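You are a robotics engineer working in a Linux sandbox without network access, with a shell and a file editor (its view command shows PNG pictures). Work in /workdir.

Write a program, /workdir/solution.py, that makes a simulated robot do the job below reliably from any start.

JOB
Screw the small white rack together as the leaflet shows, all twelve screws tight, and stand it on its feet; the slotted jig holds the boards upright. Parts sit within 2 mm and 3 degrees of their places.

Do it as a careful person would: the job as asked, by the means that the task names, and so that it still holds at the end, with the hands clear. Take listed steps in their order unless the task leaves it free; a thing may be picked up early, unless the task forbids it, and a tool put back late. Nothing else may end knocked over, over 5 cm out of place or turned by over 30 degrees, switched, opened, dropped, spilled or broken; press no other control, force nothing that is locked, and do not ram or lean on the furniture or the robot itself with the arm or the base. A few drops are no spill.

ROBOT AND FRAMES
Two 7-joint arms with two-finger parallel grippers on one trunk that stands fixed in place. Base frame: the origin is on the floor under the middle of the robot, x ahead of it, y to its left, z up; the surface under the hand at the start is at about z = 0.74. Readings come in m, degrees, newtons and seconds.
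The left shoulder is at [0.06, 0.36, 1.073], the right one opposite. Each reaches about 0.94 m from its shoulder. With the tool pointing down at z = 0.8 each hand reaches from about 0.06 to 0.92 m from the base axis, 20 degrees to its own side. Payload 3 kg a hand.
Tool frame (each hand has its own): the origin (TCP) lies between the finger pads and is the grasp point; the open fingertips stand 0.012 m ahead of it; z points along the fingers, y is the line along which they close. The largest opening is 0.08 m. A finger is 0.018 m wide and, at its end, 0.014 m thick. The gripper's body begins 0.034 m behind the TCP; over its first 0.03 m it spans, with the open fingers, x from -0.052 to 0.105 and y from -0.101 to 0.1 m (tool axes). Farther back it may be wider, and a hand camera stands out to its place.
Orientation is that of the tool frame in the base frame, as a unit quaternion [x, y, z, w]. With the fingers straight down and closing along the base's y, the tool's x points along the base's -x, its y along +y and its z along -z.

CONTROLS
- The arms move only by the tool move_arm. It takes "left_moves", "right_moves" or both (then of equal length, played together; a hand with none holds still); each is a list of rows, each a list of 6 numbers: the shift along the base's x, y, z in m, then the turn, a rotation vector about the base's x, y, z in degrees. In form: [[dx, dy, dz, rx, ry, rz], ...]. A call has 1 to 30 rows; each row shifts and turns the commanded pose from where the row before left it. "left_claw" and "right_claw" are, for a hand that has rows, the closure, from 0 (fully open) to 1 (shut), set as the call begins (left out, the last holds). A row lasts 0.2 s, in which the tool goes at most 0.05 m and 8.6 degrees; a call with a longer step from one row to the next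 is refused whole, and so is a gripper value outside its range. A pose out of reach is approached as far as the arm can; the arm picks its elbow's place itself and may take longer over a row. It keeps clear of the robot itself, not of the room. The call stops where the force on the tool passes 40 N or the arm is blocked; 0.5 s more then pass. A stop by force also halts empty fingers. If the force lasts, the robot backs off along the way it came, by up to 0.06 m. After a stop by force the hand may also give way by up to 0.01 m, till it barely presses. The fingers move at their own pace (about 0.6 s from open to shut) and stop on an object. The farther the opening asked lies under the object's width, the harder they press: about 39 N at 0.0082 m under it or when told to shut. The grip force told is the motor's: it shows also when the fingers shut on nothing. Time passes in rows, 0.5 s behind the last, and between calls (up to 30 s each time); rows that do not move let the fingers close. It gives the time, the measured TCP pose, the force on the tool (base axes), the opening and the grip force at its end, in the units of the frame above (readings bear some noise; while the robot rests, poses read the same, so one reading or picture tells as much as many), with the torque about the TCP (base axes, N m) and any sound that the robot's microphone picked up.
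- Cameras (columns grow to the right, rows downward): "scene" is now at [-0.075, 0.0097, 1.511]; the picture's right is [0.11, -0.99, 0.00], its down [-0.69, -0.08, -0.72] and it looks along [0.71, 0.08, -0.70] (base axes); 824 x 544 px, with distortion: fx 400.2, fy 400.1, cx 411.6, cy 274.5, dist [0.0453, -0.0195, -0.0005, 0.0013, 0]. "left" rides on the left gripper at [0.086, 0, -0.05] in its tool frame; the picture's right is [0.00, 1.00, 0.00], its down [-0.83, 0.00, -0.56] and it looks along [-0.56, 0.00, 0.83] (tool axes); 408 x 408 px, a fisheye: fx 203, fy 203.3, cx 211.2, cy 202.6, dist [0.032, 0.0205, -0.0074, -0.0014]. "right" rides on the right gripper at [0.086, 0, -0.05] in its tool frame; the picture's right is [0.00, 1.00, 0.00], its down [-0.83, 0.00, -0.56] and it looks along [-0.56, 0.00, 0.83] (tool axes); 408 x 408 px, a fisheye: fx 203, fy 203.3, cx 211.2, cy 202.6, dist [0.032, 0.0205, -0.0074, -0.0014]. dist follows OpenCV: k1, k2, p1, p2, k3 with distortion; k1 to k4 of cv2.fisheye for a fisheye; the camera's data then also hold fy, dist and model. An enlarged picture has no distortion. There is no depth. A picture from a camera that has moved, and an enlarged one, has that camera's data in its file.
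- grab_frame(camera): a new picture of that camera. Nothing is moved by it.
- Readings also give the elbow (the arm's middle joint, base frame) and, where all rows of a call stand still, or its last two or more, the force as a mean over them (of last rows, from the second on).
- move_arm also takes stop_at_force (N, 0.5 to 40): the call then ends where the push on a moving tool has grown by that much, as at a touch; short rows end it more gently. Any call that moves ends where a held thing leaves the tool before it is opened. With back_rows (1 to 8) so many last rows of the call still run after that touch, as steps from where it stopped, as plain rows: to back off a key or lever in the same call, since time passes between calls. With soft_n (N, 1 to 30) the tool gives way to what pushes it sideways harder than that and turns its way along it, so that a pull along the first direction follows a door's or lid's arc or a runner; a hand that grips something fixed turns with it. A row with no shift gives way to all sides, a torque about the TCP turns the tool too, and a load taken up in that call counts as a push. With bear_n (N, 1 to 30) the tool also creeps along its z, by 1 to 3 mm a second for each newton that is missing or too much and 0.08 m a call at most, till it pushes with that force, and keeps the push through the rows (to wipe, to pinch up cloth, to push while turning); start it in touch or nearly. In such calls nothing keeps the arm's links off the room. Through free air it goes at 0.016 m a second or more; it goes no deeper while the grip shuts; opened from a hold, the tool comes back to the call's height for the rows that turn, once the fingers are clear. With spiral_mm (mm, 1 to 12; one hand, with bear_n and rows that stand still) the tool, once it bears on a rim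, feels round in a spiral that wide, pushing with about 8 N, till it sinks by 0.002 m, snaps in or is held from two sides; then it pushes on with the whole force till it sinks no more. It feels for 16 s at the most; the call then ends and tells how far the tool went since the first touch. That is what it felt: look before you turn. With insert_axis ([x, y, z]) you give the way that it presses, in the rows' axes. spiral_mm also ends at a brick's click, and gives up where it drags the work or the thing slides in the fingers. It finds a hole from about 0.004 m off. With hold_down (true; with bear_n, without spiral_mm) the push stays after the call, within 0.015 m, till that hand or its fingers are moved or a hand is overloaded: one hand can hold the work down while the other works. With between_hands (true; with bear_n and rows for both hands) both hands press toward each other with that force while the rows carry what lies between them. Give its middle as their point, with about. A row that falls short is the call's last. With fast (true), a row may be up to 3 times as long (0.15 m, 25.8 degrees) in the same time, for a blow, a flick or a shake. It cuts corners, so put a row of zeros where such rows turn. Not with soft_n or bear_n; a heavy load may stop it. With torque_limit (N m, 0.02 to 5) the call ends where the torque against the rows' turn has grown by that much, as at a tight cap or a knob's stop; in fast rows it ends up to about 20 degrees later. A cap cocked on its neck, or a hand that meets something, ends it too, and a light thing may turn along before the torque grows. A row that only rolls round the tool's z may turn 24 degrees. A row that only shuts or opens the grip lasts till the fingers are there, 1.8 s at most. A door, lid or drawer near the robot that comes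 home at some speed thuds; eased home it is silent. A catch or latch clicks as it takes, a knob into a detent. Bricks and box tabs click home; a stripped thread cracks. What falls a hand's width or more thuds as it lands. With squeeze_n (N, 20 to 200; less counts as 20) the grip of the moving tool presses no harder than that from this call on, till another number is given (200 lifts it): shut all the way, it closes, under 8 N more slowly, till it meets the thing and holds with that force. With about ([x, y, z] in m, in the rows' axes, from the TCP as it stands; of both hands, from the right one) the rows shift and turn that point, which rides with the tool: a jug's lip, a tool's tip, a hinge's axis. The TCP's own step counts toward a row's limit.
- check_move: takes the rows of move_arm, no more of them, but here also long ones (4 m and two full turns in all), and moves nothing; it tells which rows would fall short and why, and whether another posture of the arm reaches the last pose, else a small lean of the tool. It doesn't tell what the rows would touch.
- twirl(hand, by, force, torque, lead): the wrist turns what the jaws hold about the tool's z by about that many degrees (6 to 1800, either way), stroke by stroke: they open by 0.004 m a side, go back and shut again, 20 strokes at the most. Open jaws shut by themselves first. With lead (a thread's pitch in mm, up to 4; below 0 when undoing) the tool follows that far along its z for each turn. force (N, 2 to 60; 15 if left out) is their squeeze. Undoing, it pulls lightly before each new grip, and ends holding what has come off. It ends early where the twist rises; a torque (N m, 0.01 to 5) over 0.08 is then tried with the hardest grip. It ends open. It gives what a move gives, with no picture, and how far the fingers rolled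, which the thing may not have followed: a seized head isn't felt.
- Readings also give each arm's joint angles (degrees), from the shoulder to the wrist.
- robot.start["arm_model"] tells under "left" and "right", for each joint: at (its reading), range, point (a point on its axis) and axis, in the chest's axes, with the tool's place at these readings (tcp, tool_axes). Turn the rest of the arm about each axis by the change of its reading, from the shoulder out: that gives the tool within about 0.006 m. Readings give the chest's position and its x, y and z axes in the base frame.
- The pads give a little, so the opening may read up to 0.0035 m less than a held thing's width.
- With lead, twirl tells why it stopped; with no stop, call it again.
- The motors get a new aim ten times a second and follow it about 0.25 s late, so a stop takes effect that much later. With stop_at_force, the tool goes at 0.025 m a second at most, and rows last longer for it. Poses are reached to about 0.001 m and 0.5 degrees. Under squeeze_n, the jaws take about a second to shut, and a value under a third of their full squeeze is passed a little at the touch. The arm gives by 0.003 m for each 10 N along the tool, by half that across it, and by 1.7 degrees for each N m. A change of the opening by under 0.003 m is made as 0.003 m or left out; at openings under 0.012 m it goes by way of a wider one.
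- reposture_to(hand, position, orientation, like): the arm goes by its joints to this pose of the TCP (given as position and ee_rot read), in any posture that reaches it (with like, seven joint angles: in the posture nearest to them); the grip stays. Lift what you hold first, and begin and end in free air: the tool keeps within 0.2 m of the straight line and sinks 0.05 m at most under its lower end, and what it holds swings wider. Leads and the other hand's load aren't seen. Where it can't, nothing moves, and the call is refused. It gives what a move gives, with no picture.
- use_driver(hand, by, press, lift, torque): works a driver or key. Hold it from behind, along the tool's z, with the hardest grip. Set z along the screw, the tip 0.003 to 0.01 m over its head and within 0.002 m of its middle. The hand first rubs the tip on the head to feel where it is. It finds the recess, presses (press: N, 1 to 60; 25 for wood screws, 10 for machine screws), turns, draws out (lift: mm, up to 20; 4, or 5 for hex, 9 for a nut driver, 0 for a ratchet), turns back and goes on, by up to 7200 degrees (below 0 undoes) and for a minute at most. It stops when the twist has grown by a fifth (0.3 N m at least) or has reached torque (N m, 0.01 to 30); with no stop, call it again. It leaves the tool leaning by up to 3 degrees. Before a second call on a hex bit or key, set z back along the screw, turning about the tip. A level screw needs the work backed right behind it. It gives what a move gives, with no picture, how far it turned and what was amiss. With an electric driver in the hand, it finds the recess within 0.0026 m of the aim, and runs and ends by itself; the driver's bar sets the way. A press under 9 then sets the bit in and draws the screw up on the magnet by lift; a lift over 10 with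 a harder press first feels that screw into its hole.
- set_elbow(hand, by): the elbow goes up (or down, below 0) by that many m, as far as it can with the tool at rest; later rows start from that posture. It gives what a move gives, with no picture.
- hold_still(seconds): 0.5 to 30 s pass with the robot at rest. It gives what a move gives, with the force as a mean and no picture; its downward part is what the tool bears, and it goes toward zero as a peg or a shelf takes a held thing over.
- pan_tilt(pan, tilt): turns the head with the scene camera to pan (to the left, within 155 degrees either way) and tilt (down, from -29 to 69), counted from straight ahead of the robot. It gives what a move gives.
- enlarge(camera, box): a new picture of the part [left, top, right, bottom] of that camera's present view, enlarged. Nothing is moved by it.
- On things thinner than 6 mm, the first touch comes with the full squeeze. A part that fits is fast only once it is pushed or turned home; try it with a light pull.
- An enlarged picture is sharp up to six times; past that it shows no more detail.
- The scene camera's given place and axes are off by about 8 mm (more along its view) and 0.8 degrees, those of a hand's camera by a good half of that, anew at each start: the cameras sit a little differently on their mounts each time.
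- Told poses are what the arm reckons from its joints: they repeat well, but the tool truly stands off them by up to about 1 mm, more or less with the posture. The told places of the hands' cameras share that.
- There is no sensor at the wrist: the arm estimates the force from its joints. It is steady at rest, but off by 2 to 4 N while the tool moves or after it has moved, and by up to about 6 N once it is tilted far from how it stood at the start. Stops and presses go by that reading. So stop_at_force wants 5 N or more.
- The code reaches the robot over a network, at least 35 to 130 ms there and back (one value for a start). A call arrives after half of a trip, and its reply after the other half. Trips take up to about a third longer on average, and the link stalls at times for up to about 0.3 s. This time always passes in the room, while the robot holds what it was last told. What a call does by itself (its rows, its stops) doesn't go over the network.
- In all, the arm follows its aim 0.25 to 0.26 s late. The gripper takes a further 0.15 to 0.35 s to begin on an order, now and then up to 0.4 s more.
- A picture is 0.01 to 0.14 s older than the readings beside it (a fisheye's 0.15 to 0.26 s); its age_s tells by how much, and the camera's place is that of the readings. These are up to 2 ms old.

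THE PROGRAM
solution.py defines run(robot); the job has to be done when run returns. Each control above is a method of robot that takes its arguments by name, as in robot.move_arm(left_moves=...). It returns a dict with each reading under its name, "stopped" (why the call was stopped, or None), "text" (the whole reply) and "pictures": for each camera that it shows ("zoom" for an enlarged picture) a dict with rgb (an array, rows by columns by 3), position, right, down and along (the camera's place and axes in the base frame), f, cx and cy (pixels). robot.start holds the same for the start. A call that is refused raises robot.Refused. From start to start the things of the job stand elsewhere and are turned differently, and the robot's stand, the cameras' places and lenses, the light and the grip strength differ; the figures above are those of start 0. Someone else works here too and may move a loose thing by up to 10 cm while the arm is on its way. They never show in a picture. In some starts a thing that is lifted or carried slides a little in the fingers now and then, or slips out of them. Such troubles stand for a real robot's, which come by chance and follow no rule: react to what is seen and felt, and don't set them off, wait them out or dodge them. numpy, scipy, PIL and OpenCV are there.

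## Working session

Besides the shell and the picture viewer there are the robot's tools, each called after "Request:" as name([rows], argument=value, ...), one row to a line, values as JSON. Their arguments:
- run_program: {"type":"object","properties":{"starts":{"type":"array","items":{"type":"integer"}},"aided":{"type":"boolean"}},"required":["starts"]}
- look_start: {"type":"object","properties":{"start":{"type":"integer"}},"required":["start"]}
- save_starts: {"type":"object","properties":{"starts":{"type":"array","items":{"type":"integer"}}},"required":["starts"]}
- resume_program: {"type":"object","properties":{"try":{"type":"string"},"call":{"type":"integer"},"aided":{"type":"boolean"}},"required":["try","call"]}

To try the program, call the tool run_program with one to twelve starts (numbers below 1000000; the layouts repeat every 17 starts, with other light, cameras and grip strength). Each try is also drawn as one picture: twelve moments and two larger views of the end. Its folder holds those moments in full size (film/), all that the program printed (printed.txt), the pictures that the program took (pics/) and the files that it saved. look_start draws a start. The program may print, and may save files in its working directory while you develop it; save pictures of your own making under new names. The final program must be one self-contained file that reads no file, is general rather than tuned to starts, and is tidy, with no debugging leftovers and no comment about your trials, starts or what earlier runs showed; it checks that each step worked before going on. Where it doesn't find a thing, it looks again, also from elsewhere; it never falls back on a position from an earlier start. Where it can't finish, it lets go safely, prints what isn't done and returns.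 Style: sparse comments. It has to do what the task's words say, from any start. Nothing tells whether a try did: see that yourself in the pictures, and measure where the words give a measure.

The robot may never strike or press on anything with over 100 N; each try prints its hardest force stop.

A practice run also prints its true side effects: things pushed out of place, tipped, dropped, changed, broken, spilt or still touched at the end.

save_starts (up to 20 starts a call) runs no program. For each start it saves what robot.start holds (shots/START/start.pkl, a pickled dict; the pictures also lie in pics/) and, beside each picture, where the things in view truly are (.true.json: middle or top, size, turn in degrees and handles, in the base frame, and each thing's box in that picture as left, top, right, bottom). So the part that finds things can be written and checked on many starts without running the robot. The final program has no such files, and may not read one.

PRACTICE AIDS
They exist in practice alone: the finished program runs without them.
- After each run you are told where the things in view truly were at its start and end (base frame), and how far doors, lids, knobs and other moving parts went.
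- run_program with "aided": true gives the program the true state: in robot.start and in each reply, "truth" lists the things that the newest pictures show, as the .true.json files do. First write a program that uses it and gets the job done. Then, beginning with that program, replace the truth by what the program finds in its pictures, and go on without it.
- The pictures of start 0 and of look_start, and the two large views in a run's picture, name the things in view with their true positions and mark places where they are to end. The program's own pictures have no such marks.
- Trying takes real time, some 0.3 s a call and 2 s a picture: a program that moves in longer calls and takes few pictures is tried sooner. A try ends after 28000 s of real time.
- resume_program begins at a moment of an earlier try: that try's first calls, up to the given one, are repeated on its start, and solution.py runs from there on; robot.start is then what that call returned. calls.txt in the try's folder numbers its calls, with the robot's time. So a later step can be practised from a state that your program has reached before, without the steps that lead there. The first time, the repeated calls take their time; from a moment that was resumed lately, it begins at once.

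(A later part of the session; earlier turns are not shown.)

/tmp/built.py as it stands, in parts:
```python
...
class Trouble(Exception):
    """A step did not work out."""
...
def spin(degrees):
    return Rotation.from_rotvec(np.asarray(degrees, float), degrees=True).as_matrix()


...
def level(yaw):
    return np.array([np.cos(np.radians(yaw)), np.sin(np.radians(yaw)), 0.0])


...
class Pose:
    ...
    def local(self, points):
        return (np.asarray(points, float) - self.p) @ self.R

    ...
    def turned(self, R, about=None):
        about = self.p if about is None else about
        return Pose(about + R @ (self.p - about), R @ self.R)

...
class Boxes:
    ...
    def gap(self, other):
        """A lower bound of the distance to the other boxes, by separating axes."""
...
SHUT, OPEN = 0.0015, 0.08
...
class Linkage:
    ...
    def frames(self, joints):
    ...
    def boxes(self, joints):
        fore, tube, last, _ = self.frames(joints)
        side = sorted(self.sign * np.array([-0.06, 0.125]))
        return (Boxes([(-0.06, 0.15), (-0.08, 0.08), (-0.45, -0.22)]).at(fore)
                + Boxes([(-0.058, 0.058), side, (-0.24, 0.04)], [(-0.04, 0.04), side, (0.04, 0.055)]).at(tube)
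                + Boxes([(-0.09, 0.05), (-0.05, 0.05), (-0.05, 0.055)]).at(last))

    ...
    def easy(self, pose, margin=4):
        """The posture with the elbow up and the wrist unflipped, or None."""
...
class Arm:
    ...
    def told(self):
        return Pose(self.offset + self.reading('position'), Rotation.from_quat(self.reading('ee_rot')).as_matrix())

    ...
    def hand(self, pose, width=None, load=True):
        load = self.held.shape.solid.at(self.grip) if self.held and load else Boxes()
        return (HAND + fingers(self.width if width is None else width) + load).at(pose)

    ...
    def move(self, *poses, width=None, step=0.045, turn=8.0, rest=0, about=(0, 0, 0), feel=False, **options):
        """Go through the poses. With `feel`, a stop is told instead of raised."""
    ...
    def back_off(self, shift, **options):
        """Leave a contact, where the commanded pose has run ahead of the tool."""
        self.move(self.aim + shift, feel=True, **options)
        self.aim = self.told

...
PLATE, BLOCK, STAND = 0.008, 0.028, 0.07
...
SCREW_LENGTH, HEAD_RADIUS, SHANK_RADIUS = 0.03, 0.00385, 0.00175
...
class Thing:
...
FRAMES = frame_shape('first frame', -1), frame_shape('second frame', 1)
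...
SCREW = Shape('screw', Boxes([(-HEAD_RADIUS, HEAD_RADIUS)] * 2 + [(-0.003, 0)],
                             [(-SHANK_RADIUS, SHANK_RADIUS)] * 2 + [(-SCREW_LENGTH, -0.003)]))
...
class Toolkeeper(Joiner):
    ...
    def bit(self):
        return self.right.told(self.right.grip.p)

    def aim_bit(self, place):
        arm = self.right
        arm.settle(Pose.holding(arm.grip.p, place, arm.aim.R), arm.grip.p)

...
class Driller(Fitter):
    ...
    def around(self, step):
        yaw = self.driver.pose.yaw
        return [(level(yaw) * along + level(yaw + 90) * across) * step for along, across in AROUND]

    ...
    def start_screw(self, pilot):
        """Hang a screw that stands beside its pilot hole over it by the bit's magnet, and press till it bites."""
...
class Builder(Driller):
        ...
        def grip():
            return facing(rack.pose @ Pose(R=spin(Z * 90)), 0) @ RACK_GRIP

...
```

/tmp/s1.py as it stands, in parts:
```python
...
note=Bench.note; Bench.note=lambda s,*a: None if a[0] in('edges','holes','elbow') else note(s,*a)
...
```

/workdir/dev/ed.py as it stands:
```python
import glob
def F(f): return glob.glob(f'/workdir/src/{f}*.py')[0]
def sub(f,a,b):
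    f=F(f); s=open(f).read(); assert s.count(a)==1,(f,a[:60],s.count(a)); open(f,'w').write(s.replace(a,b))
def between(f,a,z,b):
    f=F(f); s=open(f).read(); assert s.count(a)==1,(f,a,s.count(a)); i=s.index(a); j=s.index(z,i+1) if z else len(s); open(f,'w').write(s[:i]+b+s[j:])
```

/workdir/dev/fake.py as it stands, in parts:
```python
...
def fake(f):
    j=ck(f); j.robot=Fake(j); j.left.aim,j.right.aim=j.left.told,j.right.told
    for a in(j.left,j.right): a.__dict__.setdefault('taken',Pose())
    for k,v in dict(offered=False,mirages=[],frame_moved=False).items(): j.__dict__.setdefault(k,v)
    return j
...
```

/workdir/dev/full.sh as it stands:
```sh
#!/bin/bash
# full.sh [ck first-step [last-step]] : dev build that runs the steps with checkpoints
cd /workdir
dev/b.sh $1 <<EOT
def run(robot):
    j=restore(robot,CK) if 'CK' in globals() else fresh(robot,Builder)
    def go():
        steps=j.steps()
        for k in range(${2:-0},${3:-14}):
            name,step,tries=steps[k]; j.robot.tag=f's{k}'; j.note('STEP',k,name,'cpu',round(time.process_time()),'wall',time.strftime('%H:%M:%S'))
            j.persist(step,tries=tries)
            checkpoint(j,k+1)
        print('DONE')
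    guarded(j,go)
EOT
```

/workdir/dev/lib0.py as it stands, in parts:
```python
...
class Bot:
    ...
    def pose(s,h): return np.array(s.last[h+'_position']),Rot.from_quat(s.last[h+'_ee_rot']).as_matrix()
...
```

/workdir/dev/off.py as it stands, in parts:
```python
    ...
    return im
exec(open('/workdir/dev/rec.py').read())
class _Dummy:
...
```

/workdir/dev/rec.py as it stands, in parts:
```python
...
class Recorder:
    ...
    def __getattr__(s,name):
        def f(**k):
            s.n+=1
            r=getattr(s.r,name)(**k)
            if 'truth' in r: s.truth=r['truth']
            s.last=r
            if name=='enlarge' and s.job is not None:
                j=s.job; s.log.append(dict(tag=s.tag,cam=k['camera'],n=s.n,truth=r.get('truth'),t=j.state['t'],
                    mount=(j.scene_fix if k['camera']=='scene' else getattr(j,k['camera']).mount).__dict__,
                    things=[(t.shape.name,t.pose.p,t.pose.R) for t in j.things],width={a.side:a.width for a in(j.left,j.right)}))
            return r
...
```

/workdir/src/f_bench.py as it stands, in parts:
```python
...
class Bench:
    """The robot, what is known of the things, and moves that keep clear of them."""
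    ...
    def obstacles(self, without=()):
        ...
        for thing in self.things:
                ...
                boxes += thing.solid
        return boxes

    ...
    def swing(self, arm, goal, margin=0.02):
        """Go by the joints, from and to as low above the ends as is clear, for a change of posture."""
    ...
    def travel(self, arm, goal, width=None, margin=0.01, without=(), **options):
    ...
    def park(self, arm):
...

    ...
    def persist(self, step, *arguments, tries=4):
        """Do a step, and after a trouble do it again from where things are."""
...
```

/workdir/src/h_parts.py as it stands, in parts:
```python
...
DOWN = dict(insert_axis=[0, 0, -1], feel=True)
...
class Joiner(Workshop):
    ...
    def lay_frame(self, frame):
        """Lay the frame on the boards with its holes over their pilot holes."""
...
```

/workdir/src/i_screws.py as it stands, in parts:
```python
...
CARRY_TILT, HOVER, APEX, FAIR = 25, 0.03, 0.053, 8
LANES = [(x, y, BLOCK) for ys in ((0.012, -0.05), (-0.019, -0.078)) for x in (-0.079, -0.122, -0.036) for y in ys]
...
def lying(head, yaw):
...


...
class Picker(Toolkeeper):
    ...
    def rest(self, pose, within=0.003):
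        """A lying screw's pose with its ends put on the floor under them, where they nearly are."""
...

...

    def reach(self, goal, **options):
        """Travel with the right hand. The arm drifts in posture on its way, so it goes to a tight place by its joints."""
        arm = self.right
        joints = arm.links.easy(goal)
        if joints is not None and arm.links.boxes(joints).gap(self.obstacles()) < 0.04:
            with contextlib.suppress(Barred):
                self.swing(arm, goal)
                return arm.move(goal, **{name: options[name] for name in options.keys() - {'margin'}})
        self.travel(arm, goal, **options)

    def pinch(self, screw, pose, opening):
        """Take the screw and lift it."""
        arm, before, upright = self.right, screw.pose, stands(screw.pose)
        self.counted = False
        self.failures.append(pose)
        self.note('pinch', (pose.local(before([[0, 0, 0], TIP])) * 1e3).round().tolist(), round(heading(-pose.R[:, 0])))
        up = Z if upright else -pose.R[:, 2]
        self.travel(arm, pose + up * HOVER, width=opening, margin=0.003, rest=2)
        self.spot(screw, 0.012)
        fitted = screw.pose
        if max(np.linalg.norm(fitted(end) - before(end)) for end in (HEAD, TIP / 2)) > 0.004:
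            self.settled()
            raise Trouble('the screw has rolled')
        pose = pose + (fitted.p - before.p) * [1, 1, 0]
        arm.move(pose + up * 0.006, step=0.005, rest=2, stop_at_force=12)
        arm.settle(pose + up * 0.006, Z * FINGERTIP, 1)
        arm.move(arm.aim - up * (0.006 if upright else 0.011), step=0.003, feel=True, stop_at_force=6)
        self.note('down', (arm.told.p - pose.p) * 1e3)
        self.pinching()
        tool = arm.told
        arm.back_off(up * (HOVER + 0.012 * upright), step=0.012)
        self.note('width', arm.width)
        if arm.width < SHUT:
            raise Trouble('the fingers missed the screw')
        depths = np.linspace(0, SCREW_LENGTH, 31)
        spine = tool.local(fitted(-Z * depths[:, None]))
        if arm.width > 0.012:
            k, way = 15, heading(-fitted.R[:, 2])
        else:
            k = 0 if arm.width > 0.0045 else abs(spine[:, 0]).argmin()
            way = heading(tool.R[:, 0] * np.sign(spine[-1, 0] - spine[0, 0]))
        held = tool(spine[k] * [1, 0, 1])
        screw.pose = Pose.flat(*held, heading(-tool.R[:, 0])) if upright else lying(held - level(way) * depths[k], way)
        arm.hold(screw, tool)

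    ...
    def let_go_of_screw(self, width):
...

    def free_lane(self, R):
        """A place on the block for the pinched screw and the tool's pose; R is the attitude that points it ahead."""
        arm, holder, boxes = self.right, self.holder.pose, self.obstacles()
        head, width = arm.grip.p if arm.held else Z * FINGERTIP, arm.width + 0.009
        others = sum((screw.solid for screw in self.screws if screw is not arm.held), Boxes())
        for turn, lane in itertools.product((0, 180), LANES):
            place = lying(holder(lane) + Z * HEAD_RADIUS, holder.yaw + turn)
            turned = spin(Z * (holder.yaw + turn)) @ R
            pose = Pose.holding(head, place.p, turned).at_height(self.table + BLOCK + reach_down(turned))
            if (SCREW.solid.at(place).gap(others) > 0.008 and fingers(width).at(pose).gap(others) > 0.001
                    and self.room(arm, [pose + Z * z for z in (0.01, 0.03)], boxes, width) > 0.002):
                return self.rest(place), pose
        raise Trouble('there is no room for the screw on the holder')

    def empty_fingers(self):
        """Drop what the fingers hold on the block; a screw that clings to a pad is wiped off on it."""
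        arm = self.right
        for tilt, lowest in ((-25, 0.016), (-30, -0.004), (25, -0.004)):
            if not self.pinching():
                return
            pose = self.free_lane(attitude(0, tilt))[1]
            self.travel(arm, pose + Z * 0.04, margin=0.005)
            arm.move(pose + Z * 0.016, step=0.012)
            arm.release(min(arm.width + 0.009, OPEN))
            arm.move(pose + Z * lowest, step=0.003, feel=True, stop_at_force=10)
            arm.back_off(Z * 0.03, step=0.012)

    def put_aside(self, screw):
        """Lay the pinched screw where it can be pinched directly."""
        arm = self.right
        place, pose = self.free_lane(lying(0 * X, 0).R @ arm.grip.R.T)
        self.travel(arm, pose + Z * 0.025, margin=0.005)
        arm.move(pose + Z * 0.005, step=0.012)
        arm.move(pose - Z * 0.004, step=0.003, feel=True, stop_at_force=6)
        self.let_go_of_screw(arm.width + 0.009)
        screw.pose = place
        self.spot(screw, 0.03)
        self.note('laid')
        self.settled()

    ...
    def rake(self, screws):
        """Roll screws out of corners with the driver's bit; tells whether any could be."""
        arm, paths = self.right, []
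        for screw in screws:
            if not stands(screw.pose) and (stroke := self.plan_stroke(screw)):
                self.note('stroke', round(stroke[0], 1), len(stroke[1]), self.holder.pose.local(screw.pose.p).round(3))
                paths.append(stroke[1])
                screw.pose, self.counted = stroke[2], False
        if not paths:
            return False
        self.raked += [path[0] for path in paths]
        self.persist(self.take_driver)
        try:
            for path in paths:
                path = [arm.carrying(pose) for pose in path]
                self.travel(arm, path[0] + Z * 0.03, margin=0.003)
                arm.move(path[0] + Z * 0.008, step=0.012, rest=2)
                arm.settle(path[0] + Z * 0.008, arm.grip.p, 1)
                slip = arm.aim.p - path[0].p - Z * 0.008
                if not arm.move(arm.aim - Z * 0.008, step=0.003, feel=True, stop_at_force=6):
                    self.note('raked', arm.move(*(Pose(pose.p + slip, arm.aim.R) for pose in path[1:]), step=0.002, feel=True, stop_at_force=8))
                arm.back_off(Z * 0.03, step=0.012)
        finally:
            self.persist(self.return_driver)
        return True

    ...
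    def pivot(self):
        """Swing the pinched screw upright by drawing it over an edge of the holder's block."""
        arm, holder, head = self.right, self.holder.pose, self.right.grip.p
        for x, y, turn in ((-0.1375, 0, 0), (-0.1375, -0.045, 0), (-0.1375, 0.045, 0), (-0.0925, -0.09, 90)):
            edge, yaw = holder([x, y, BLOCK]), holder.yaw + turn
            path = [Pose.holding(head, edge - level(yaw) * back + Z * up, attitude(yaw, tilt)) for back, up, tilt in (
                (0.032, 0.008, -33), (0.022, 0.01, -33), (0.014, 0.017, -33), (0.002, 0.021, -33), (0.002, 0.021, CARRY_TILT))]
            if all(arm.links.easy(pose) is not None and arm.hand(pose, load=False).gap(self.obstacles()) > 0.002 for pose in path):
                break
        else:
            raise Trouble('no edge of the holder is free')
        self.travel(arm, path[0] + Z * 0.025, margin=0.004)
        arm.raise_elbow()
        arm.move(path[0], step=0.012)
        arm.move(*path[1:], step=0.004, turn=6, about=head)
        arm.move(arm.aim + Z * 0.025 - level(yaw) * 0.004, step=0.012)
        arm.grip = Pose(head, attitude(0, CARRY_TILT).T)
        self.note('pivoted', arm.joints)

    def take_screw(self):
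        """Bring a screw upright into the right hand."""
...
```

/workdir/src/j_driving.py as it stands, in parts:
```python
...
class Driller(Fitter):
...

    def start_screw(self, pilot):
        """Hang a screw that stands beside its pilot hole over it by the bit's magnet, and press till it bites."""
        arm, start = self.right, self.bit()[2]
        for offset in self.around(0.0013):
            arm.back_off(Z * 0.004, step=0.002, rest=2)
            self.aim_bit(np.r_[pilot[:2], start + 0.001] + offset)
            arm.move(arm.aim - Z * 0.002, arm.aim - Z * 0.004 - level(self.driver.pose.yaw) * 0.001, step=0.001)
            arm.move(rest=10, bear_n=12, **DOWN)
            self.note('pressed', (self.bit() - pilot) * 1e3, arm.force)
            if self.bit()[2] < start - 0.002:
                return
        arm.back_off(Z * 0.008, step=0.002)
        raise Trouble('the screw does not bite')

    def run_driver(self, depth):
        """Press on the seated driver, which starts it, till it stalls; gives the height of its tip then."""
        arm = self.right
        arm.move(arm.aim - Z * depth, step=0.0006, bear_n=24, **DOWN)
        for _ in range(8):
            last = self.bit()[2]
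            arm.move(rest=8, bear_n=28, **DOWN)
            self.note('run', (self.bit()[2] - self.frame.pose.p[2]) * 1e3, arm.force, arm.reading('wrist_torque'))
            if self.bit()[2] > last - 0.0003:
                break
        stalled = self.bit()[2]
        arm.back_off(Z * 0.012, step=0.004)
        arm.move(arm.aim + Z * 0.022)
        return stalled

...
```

```bash
cd /workdir; cat > /tmp/ed2.py <<'E'
exec(open('/workdir/dev/ed.py').read())
between('i_s','    def reach(self, goal, **options):','    def pinch(self, screw, pose, opening):','''    def reach(self, goal, width=None, rest=0):
        """Travel with the right hand. The arm drifts in posture on its way, so it goes to a tight place by its joints."""
        arm = self.right
        joints = arm.links.easy(goal)
        if joints is not None and arm.links.boxes(joints).gap(self.obstacles()) < 0.04:
            with contextlib.suppress(Barred):
                self.swing(arm, goal)
                arm.move(width=width)
                self.note('swung', arm.joints, joints)
        self.travel(arm, goal, width, 0.003, rest=rest)

''')
sub('i_s',"self.travel(arm, pose + up * HOVER, width=opening, margin=0.003, rest=2)","self.reach(pose + up * HOVER, opening, 2)")
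sub('i_s',"self.travel(arm, pose + Z * 0.04, margin=0.005)","self.reach(pose + Z * 0.04)")
sub('i_s',"self.travel(arm, pose + Z * 0.025, margin=0.005)","self.reach(pose + Z * 0.025)")
sub('i_s',"self.travel(arm, path[0] + Z * 0.03, margin=0.003)","self.reach(path[0] + Z * 0.03)")
sub('i_s',"self.travel(arm, path[0] + Z * 0.025, margin=0.004)","self.reach(path[0] + Z * 0.025)")
sub('i_s','''        if arm.width < SHUT:
            raise Trouble('the fingers missed the screw')''','''        if arm.width < SHUT:
            # The very tips may hold it all the same.
            arm.move(tool + up * 0.009, step=0.012, feel=True, stop_at_force=8)
            self.let_go_of_screw(opening)
            raise Trouble('the fingers missed the screw')''')
sub('i_s',"for turn, lane in itertools.product((0, 180), LANES):","for turn, sway, lane in itertools.product((0, 180), (0.03, 0), LANES):")
sub('i_s',"boxes, width) > 0.002):\n                return self.rest(place), pose","boxes, width, sway=sway) > 0.002):\n                return self.rest(place), pose")
sub('i_s',"((-0.1375, 0, 0), (-0.1375, -0.045, 0), (-0.1375, 0.045, 0), (-0.0925, -0.09, 90))","((-0.1375, -0.045, 0), (-0.1375, 0, 0), (-0.0925, -0.09, 90), (-0.1375, 0.045, 0))")
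sub('i_s',"if all(arm.links.easy(pose) is not None and arm.hand(pose, load=False).gap(self.obstacles()) > 0.002 for pose in path):",
"if all(arm.hand(pose, load=False).gap(boxes) > 0.002 and (joints := arm.links.easy(pose)) is not None\n                   and arm.links.boxes(joints).gap(boxes) > 0.002 for pose in path):")
sub('i_s',"arm, holder, head = self.right, self.holder.pose, self.right.grip.p\n        for x, y, turn","arm, holder, head, boxes = self.right, self.holder.pose, self.right.grip.p, self.obstacles()\n        for x, y, turn")
between('j_d','    def start_screw(self, pilot):','    def run_driver','''    def start_screw(self, pilot):
        """Hang a screw that stands beside its pilot hole over it by the bit's magnet, and press till it bites."""
        arm, start, sunk = self.right, self.bit()[2], 0
        for offset in self.around(0.0013):
            arm.back_off(Z * (sunk + 0.004), step=0.002, rest=2)
            self.aim_bit(np.r_[pilot[:2], start + 0.001] + offset)
            arm.move(arm.aim - Z * 0.002, arm.aim - Z * 0.004 - level(self.driver.pose.yaw) * 0.001, step=0.001)
            arm.move(rest=10, bear_n=12, **DOWN)
            self.note('pressed', (self.bit() - pilot) * 1e3, arm.force)
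            sunk = max(start - self.bit()[2], 0)
            # One that goes all the way down has slipped off the board.
            if 0.002 < sunk < 0.009:
                return
        arm.back_off(Z * (sunk + 0.008), step=0.002)
        raise Trouble('the screw does not bite')

''')
s=open('/workdir/dev/rec.py').read()
s=s.replace("            s.last=r\n","""            s.last=r
            if 'left_position' in r and s.job is not None:
                with open('moves.txt','a') as f: print(s.n,name,*[f'{a[0]} {np.round(r[a+"_position"],4).tolist()} q {r[a+"_joint angles"]} F {r[a+"_ft_force"]} w {r[a+"_grip_width"]}' for a in('left','right') if a+'_moves' in k or k.get('hand')==a],str(r.get('stopped') or '')[:110],r.get('sound') or '',file=f)
""")
open('/workdir/dev/rec.py','w').write(s)
E
python3 /tmp/ed2.py; cat /tmp/s1.py /tmp/s2.py | head -70; cat dev/b.sh
```

```text
exec(open('/workdir/dev/fake.py').read())
note=Bench.note; Bench.note=lambda s,*a: None if a[0] in('edges','holes','elbow') else note(s,*a)
locate=lambda shape,views,p,half,yaw=0,*a,**k:[(Pose.flat(*p,yaw),1.0)]
print('jig'); j=fake('runs/049_start58/ck_4.pkl'); j.fetch_jig(); print(j.jig.pose.p,j.state['t'])
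print('boards'); j=fake('runs/049_start54/ck_6.pkl'); j.robot.next_width=[0.012]*3; j.stand_boards(); print(j.state['t'])
print('held board'); j=fake('runs/049_start54/ck_6.pkl'); j.robot.next_width=[0.012]*3
lead=Joiner.lead_in; cnt=[0]
def failing(self,slot,aside):
    cnt[0]+=1
    if cnt[0]>4: return lead(self,slot,aside)
    self.robot.stop=lambda side,p:p.p[2]<self.entering(slot,0,0).p[2]; r=lead(self,slot,aside); self.robot.stop=None; return r
Joiner.lead_in=failing; j.persist(j.insert_board,j.boards[0],-1); Joiner.lead_in=lead
print('fingers'); j=fake('runs/049_start54/ck_4.pkl'); j.robot.next_width=[0.006]*3; j.empty_fingers()
print('gauge'); j=fake('runs/049_start54/ck_8.pkl'); j.robot.next_width=[0.040]; j.loose=list(range(6)); j.park(j.left); j.take_driver()
find_bit=lambda view,pose: pose([0.003,0,0])
j.robot.stop=lambda side,p:p(j.right.grip.p)[2]<j.frame.pose.p[2]+0.001
j.gauge_bit(j.frame.pose(HOLES[0]*X)); j.robot.stop=None; j.return_driver()
print('rack'); j=fake('runs/049_start54/ck_9.pkl'); j.robot.next_width=[0.012]*3
refine0=refine; refine=lambda shape,views,pose,*a,**k:(pose,1.0,100)
j.take_rack([j.frames[0]]); j.left.held=None; j.flip_rack(); print([t.shape.name for t in j.things])
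j=fake('runs/049_start54/ck_12.pkl'); j.robot.next_width=[0.012]*3; p=j.frames[0].pose
j.take_rack(j.frames); print(p.apart(j.frames[0].pose)); j.left.held=None; j.stand_rack(); j.check_rack(); print([t.shape.name for t in j.things])
exec(open('/workdir/dev/fake.py').read())
note=Bench.note; Bench.note=lambda s,*a: None if a[0] in('edges','holes','elbow') else note(s,*a)
# scan stances in all sorts of states
for f in sorted(glob.glob('runs/050_*/ck_3.pkl'))+sorted(glob.glob('runs/050_*/ck_8.pkl'))+sorted(glob.glob('runs/050_*/ck_11.pkl')):
    j=fake(f); st=[]; ts=j.take_stance
    def t(arm,target,stance,width=None): r=ts(arm,target,stance,width); st.append(int(r)); return r
    j.take_stance=t; t0=j.state['t']; j.count_screws=lambda v,a:[]
    try: j.scan_holder()
    except Trouble as e: print(e)
    print(f,st,round(j.state['t']-t0))
#!/bin/bash
# b.sh [checkpoint.pkl] <<< code : all src + dev helpers + CK + stdin -> solution.py
cd /workdir; { cat src/[a-y]_*.py dev/rec.py; if [ -n "$1" ]; then python -c "import base64,zlib,sys;print('CK=zlib.decompress(base64.b64decode(%r))'%base64.b64encode(zlib.compress(open('$1','rb').read())).decode())"; fi; cat -; } > solution.py; python -m py_compile solution.py
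```

```bash
cd /workdir; cat > /tmp/s3.py <<'E'
exec(open('/workdir/dev/fake.py').read())
note=Bench.note; Bench.note=lambda s,*a: None if a[0] in('edges','holes','elbow','holes at') else note(s,*a)
find_hole=lambda *a,**k:None
print('frame'); j=fake('runs/051_start73/ck_7.pkl'); j.robot.next_width=[0.013]*9
fh=j.find_holes; n=[0]
def f(thing):
    if thing.shape in FRAMES:
        n[0]+=1; print('   laid at',(j.laid.p-thing.pose.p)*1e3,j.laid.yaw-thing.pose.yaw); thing.pose=j.laid.turned(spin(Z*1.0))+[0.002,-0.001,0]
    return fh(thing)
j.find_holes=f
rel=j.left.release
def r(w): j.laid=j.left.told@j.left.grip; rel(w)
j.left.release=r
j.lay_frame(j.frames[0]); print(j.state['t'])
print('screws')
for s in (76,70,69):
    j=fake(f'runs/051_start{s}/ck_11.pkl'); j.park(j.left); j.loose=[0,1,2]
    j.spot=lambda *a:None; j.counted=True
    for lane in LANES[:2]:
        sc=Thing(SCREW,j.rest(lying(j.holder.pose(lane)+Z*HEAD_RADIUS,j.holder.pose.yaw))); j.things=[t for t in j.things if t.shape is not SCREW]+[sc]
        t0=time.process_time(); j.robot.next_width=[0.0068]; j.take_screw(); print(s,lane,j.right.told.p.round(3),round(time.process_time()-t0,1))
        j.right.held=None; j.counted=True
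    sc=Thing(SCREW,j.rest(lying(j.holder.pose([0.02,0.0,PLATE])+Z*HEAD_RADIUS,70))); j.things=[t for t in j.things if t.shape is not SCREW]+[sc]
    j.robot.next_width=[0.0,0.0,0.003,0.0,0.0068]
    j.scan_holder=lambda:setattr(j,'counted',True)
    j.persist(j.take_screw); print(j.holder.pose.local(sc.pose.p).round(3))
E
python3 /tmp/s3.py 2>&1 | cut -c1-200 | tail -60; python3 /tmp/s1.py 2>&1 | cut -c1-140 | tail -22
```

```text
frame
    reposture [26. 28. -0. 86. -4. 52. 15.]
   laid at [0. 0. 0.] 1.4210854715202004e-14
    misses 4.0 [-3.731   0.4628 -3.7583  1.4398 -1.9864  0.5115 -2.0136  1.4885 -0.24
   laid at [-2.  1.  0.] -1.0
    misses 0.0 [0. 0. 0. 0. 0. 0. 0. 0. 0. 0. 0. 0.]
1127.6999999999996
screws
    cost True 0.0 [-0.079  0.012  0.032]
    pinch [[1.0, -0.0, 8.0], [-29.0, -0.0, 10.0]] 0
    reposture [  7.  18.  -0. 117.   0.  45.   7.]
    swung [  7.0722  18.2305  -0.1211 116.6039   0.0534  45.1657   7.    ] [  7.0105  31.644   -0.0534 116.716    0.0534  31.64     7.    ]
    down [ 0.  0. -5.]
    width 0.0068
    pivoted [  3.4901  24.2696  -0.7461 144.8616   3.8661 -14.1298  -1.    ]
76 (-0.079, 0.012, 0.028) [ 0.585 -0.345  0.815] 0.3
    cost True 0.0 [-0.079 -0.05   0.032]
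    pinch [[1.0, -0.0, 8.0], [-29.0, -0.0, 10.0]] 0
    down [ 0.  0. -5.]
    width 0.0068
    pivoted [  3.4901  24.2696  -0.7461 144.8616   3.8661 -14.1298  -1.    ]
76 (-0.079, -0.05, 0.028) [ 0.585 -0.345  0.815] 0.1
    cost False 6.9 [0.02  0.    0.012]
    pinch [[7.0, 6.0, 10.0], [17.0, -22.0, 13.0]] 180
    reposture [   6.   22.   -1.   96.   -0.   56. -174.]
    swung [   6.1342   22.0697   -0.5175   96.2171   -0.4901   55.745  -174.     [   5.2078   43.5822    0.4158   99.8948   -1.708    30.5628 -173.    
    down [ 0.5226 -0.0007 -4.9726]
    width 0.0
    the fingers missed the screw; trying again
    cost False 9.2 [0.02  0.    0.012]
    pinch [[0.0, -11.0, 10.0], [-13.0, 15.0, 15.0]] 7
    reposture [  6.  33.   0. 106.   0.  29.  -2.]
    swung [  5.6881  33.3419   0.177  106.1489   0.4903  28.5148  -2.    ] [  5.598   42.752    0.282  103.9695   0.4088  21.2841  -2.    ]
    down [ 1.0309  0.1342 -4.8907]
    width 0.0068
    laid
    cost True 1.7 [-0.079 -0.05   0.032]
    pinch [[4.0, -0.0, 9.0], [-26.0, -0.0, 8.0]] 0
    down [-0.5226  0.0007 -4.9726]
    width 0.0
    the fingers missed the screw; trying again
    cost True 2.9 [-0.079 -0.05   0.032]
    pinch [[-2.0, -0.0, 10.0], [-32.0, -0.0, 16.0]] 0
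    down [ 0.6959 -0.001  -4.9513]
    width 0.0
    the fingers missed the screw; trying again
    cost False 3.0 [-0.079 -0.05   0.032]
    pinch [[-1.0, -0.0, 8.0], [29.0, 0.0, 10.0]] 180
    down [ 0. -0. -5.]
    width 0.0
Traceback (most recent call last):
  File "/tmp/s3.py", line 26, in <module>
    j.persist(j.take_screw); print(j.holder.pose.local(sc.pose.p).round(3))
    ~~~~~~~~~^^^^^^^^^^^^^^
  File "/tmp/built.py", line 1169, in persist
    raise Failure(trouble) from None
Failure: the fingers missed the screw
    rack 1.0 100 [0. 0. 0.] 0.0
    reposture [39. 14. -1. 94. -6. 58. 22.]
    reposture [  40.   21.   19.  132. -120.   81.  -28.]
    rack 1.0 100 [0. 0. 0.] 0.0
    pushed [-0.005 -0.     0.   ] [ 1.  -1.8 -2. ]
    lifted [ 1.  -1.8 -2. ] [-0.01, 0.14, 0.07]
    above [ 1.  -1.8 -2. ] [-0.01, 0.14, 0.07]
    turned [ 1.  -1.8 -2. ] [-0.01, 0.14, 0.07] [  54.7138   27.708    -7.2001  121.8611 -126.4076   67.9106 -202.    
    down None [ 0. -0. -2.] [ 1.  -1.8 -2. ]
['second frame', 'jig', 'holder', 'driver', 'hand driver', 'insert', 'backdrop', 'backdrop', 'screw', 'screw', 'screw', 'screw', 'screw', 's
    reposture [  35.   17.   23.  136. -122.   81.  -27.]
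    rack 1.0 100 [0. 0. 0.] 0.0
(np.float64(0.0009521761986040104), np.float64(0.020509031884039984))
    reposture [35. 11.  2. 98. -6. 58. 22.]
    reposture [  35.   17.   23.  136. -122.   81.  -27.]
    rack 1.0 100 [0. 0. 0.] 0.0
    above [ 0.7 -1.6 -1.6] [-0.04, 0.2, 0.01]
    turned [ 0.7 -1.6 -1.6] [-0.04, 0.2, 0.01] [  27.3443   34.6048   24.4839  115.3346 -132.4348   77.6744   57.    
    down None [ 0.  0. -2.] [ 0.7 -1.6 -1.6]
    reposture [-24. -28.   0. 143.   0.  66. -24.]
    standing 1.0 100 [0. 0. 0.]
['jig', 'holder', 'driver', 'hand driver', 'insert', 'backdrop', 'backdrop', 'rack']
```

```bash
cd /workdir; cp -r src /tmp/src_052pre; printf 'def run(robot):\n    print(robot.start["t"])\n' > solution.py
```

```text
(no output)
```

Request:
resume_program(try="051_start68", call=1)

```text
start 68: the program ran to its end; ended at 1 s after 0 calls; force stops 0; side effects: none; picture: runs/052_start68/film.png
truly, at the start (base frame, m): small ladder frame middle [0.645, 0.1, 0.747], turned -90.0 degrees; small shelf board middle [0.732, 0.559, 0.795], turned 3.0 degrees; small shelf board middle [0.735, 0.509, 0.795], turned 3.0 degrees; small shelf board middle [0.738, 0.459, 0.795], turned 3.0 degrees; small ladder frame middle [0.725, 0.346, 0.765], turned 174.0 degrees; electric cross screwdriver middle [0.822, -0.156, 0.901], turned -90.0 degrees; cross screwdriver middle [0.824, -0.245, 0.843], turned -90.0 degrees; way bar (green end pushed in: it drives in; red: o middle [0.817, -0.156, 0.85], slid to 0.005 (shut -0.005, open 0.005); screw holder middle [0.73, -0.2, 0.775], turned -90.0 degrees; shelf board insert middle [0.74, 0.434, 0.755], turned -87.0 degrees
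truly, at the end (base frame, m): small ladder frame middle [0.645, 0.1, 0.747], turned -90.0 degrees; small shelf board middle [0.732, 0.559, 0.795], turned 3.0 degrees; small shelf board middle [0.735, 0.509, 0.795], turned 3.0 degrees; small shelf board middle [0.738, 0.459, 0.795], turned 3.0 degrees; small ladder frame middle [0.725, 0.346, 0.765], turned 174.0 degrees; electric cross screwdriver middle [0.822, -0.156, 0.901], turned -90.0 degrees; cross screwdriver middle [0.824, -0.245, 0.843], turned -90.0 degrees; way bar (green end pushed in: it drives in; red: o middle [0.817, -0.156, 0.85], slid to 0.005 (shut -0.005, open 0.005); screw holder middle [0.73, -0.2, 0.775], turned -90.0 degrees; shelf board insert middle [0.74, 0.434, 0.755], turned -87.0 degrees
truly, parts that move: way bar (green end pushed in: it drives in; red: o slides from -5 (shut) to 5 (open) mm: 5 at the start, 5 to 5 on the way, 5 at the end
1.2
```

```bash
cd /workdir; dev/full.sh; wc -l solution.py; python3 -m pyflakes solution.py 2>/dev/null | head; du -sh runs; df -h /workdir | tail -1
```

```text
2656 solution.py
4.8G	runs
/dev/vda        252G  6.3G   75G   8% /
```

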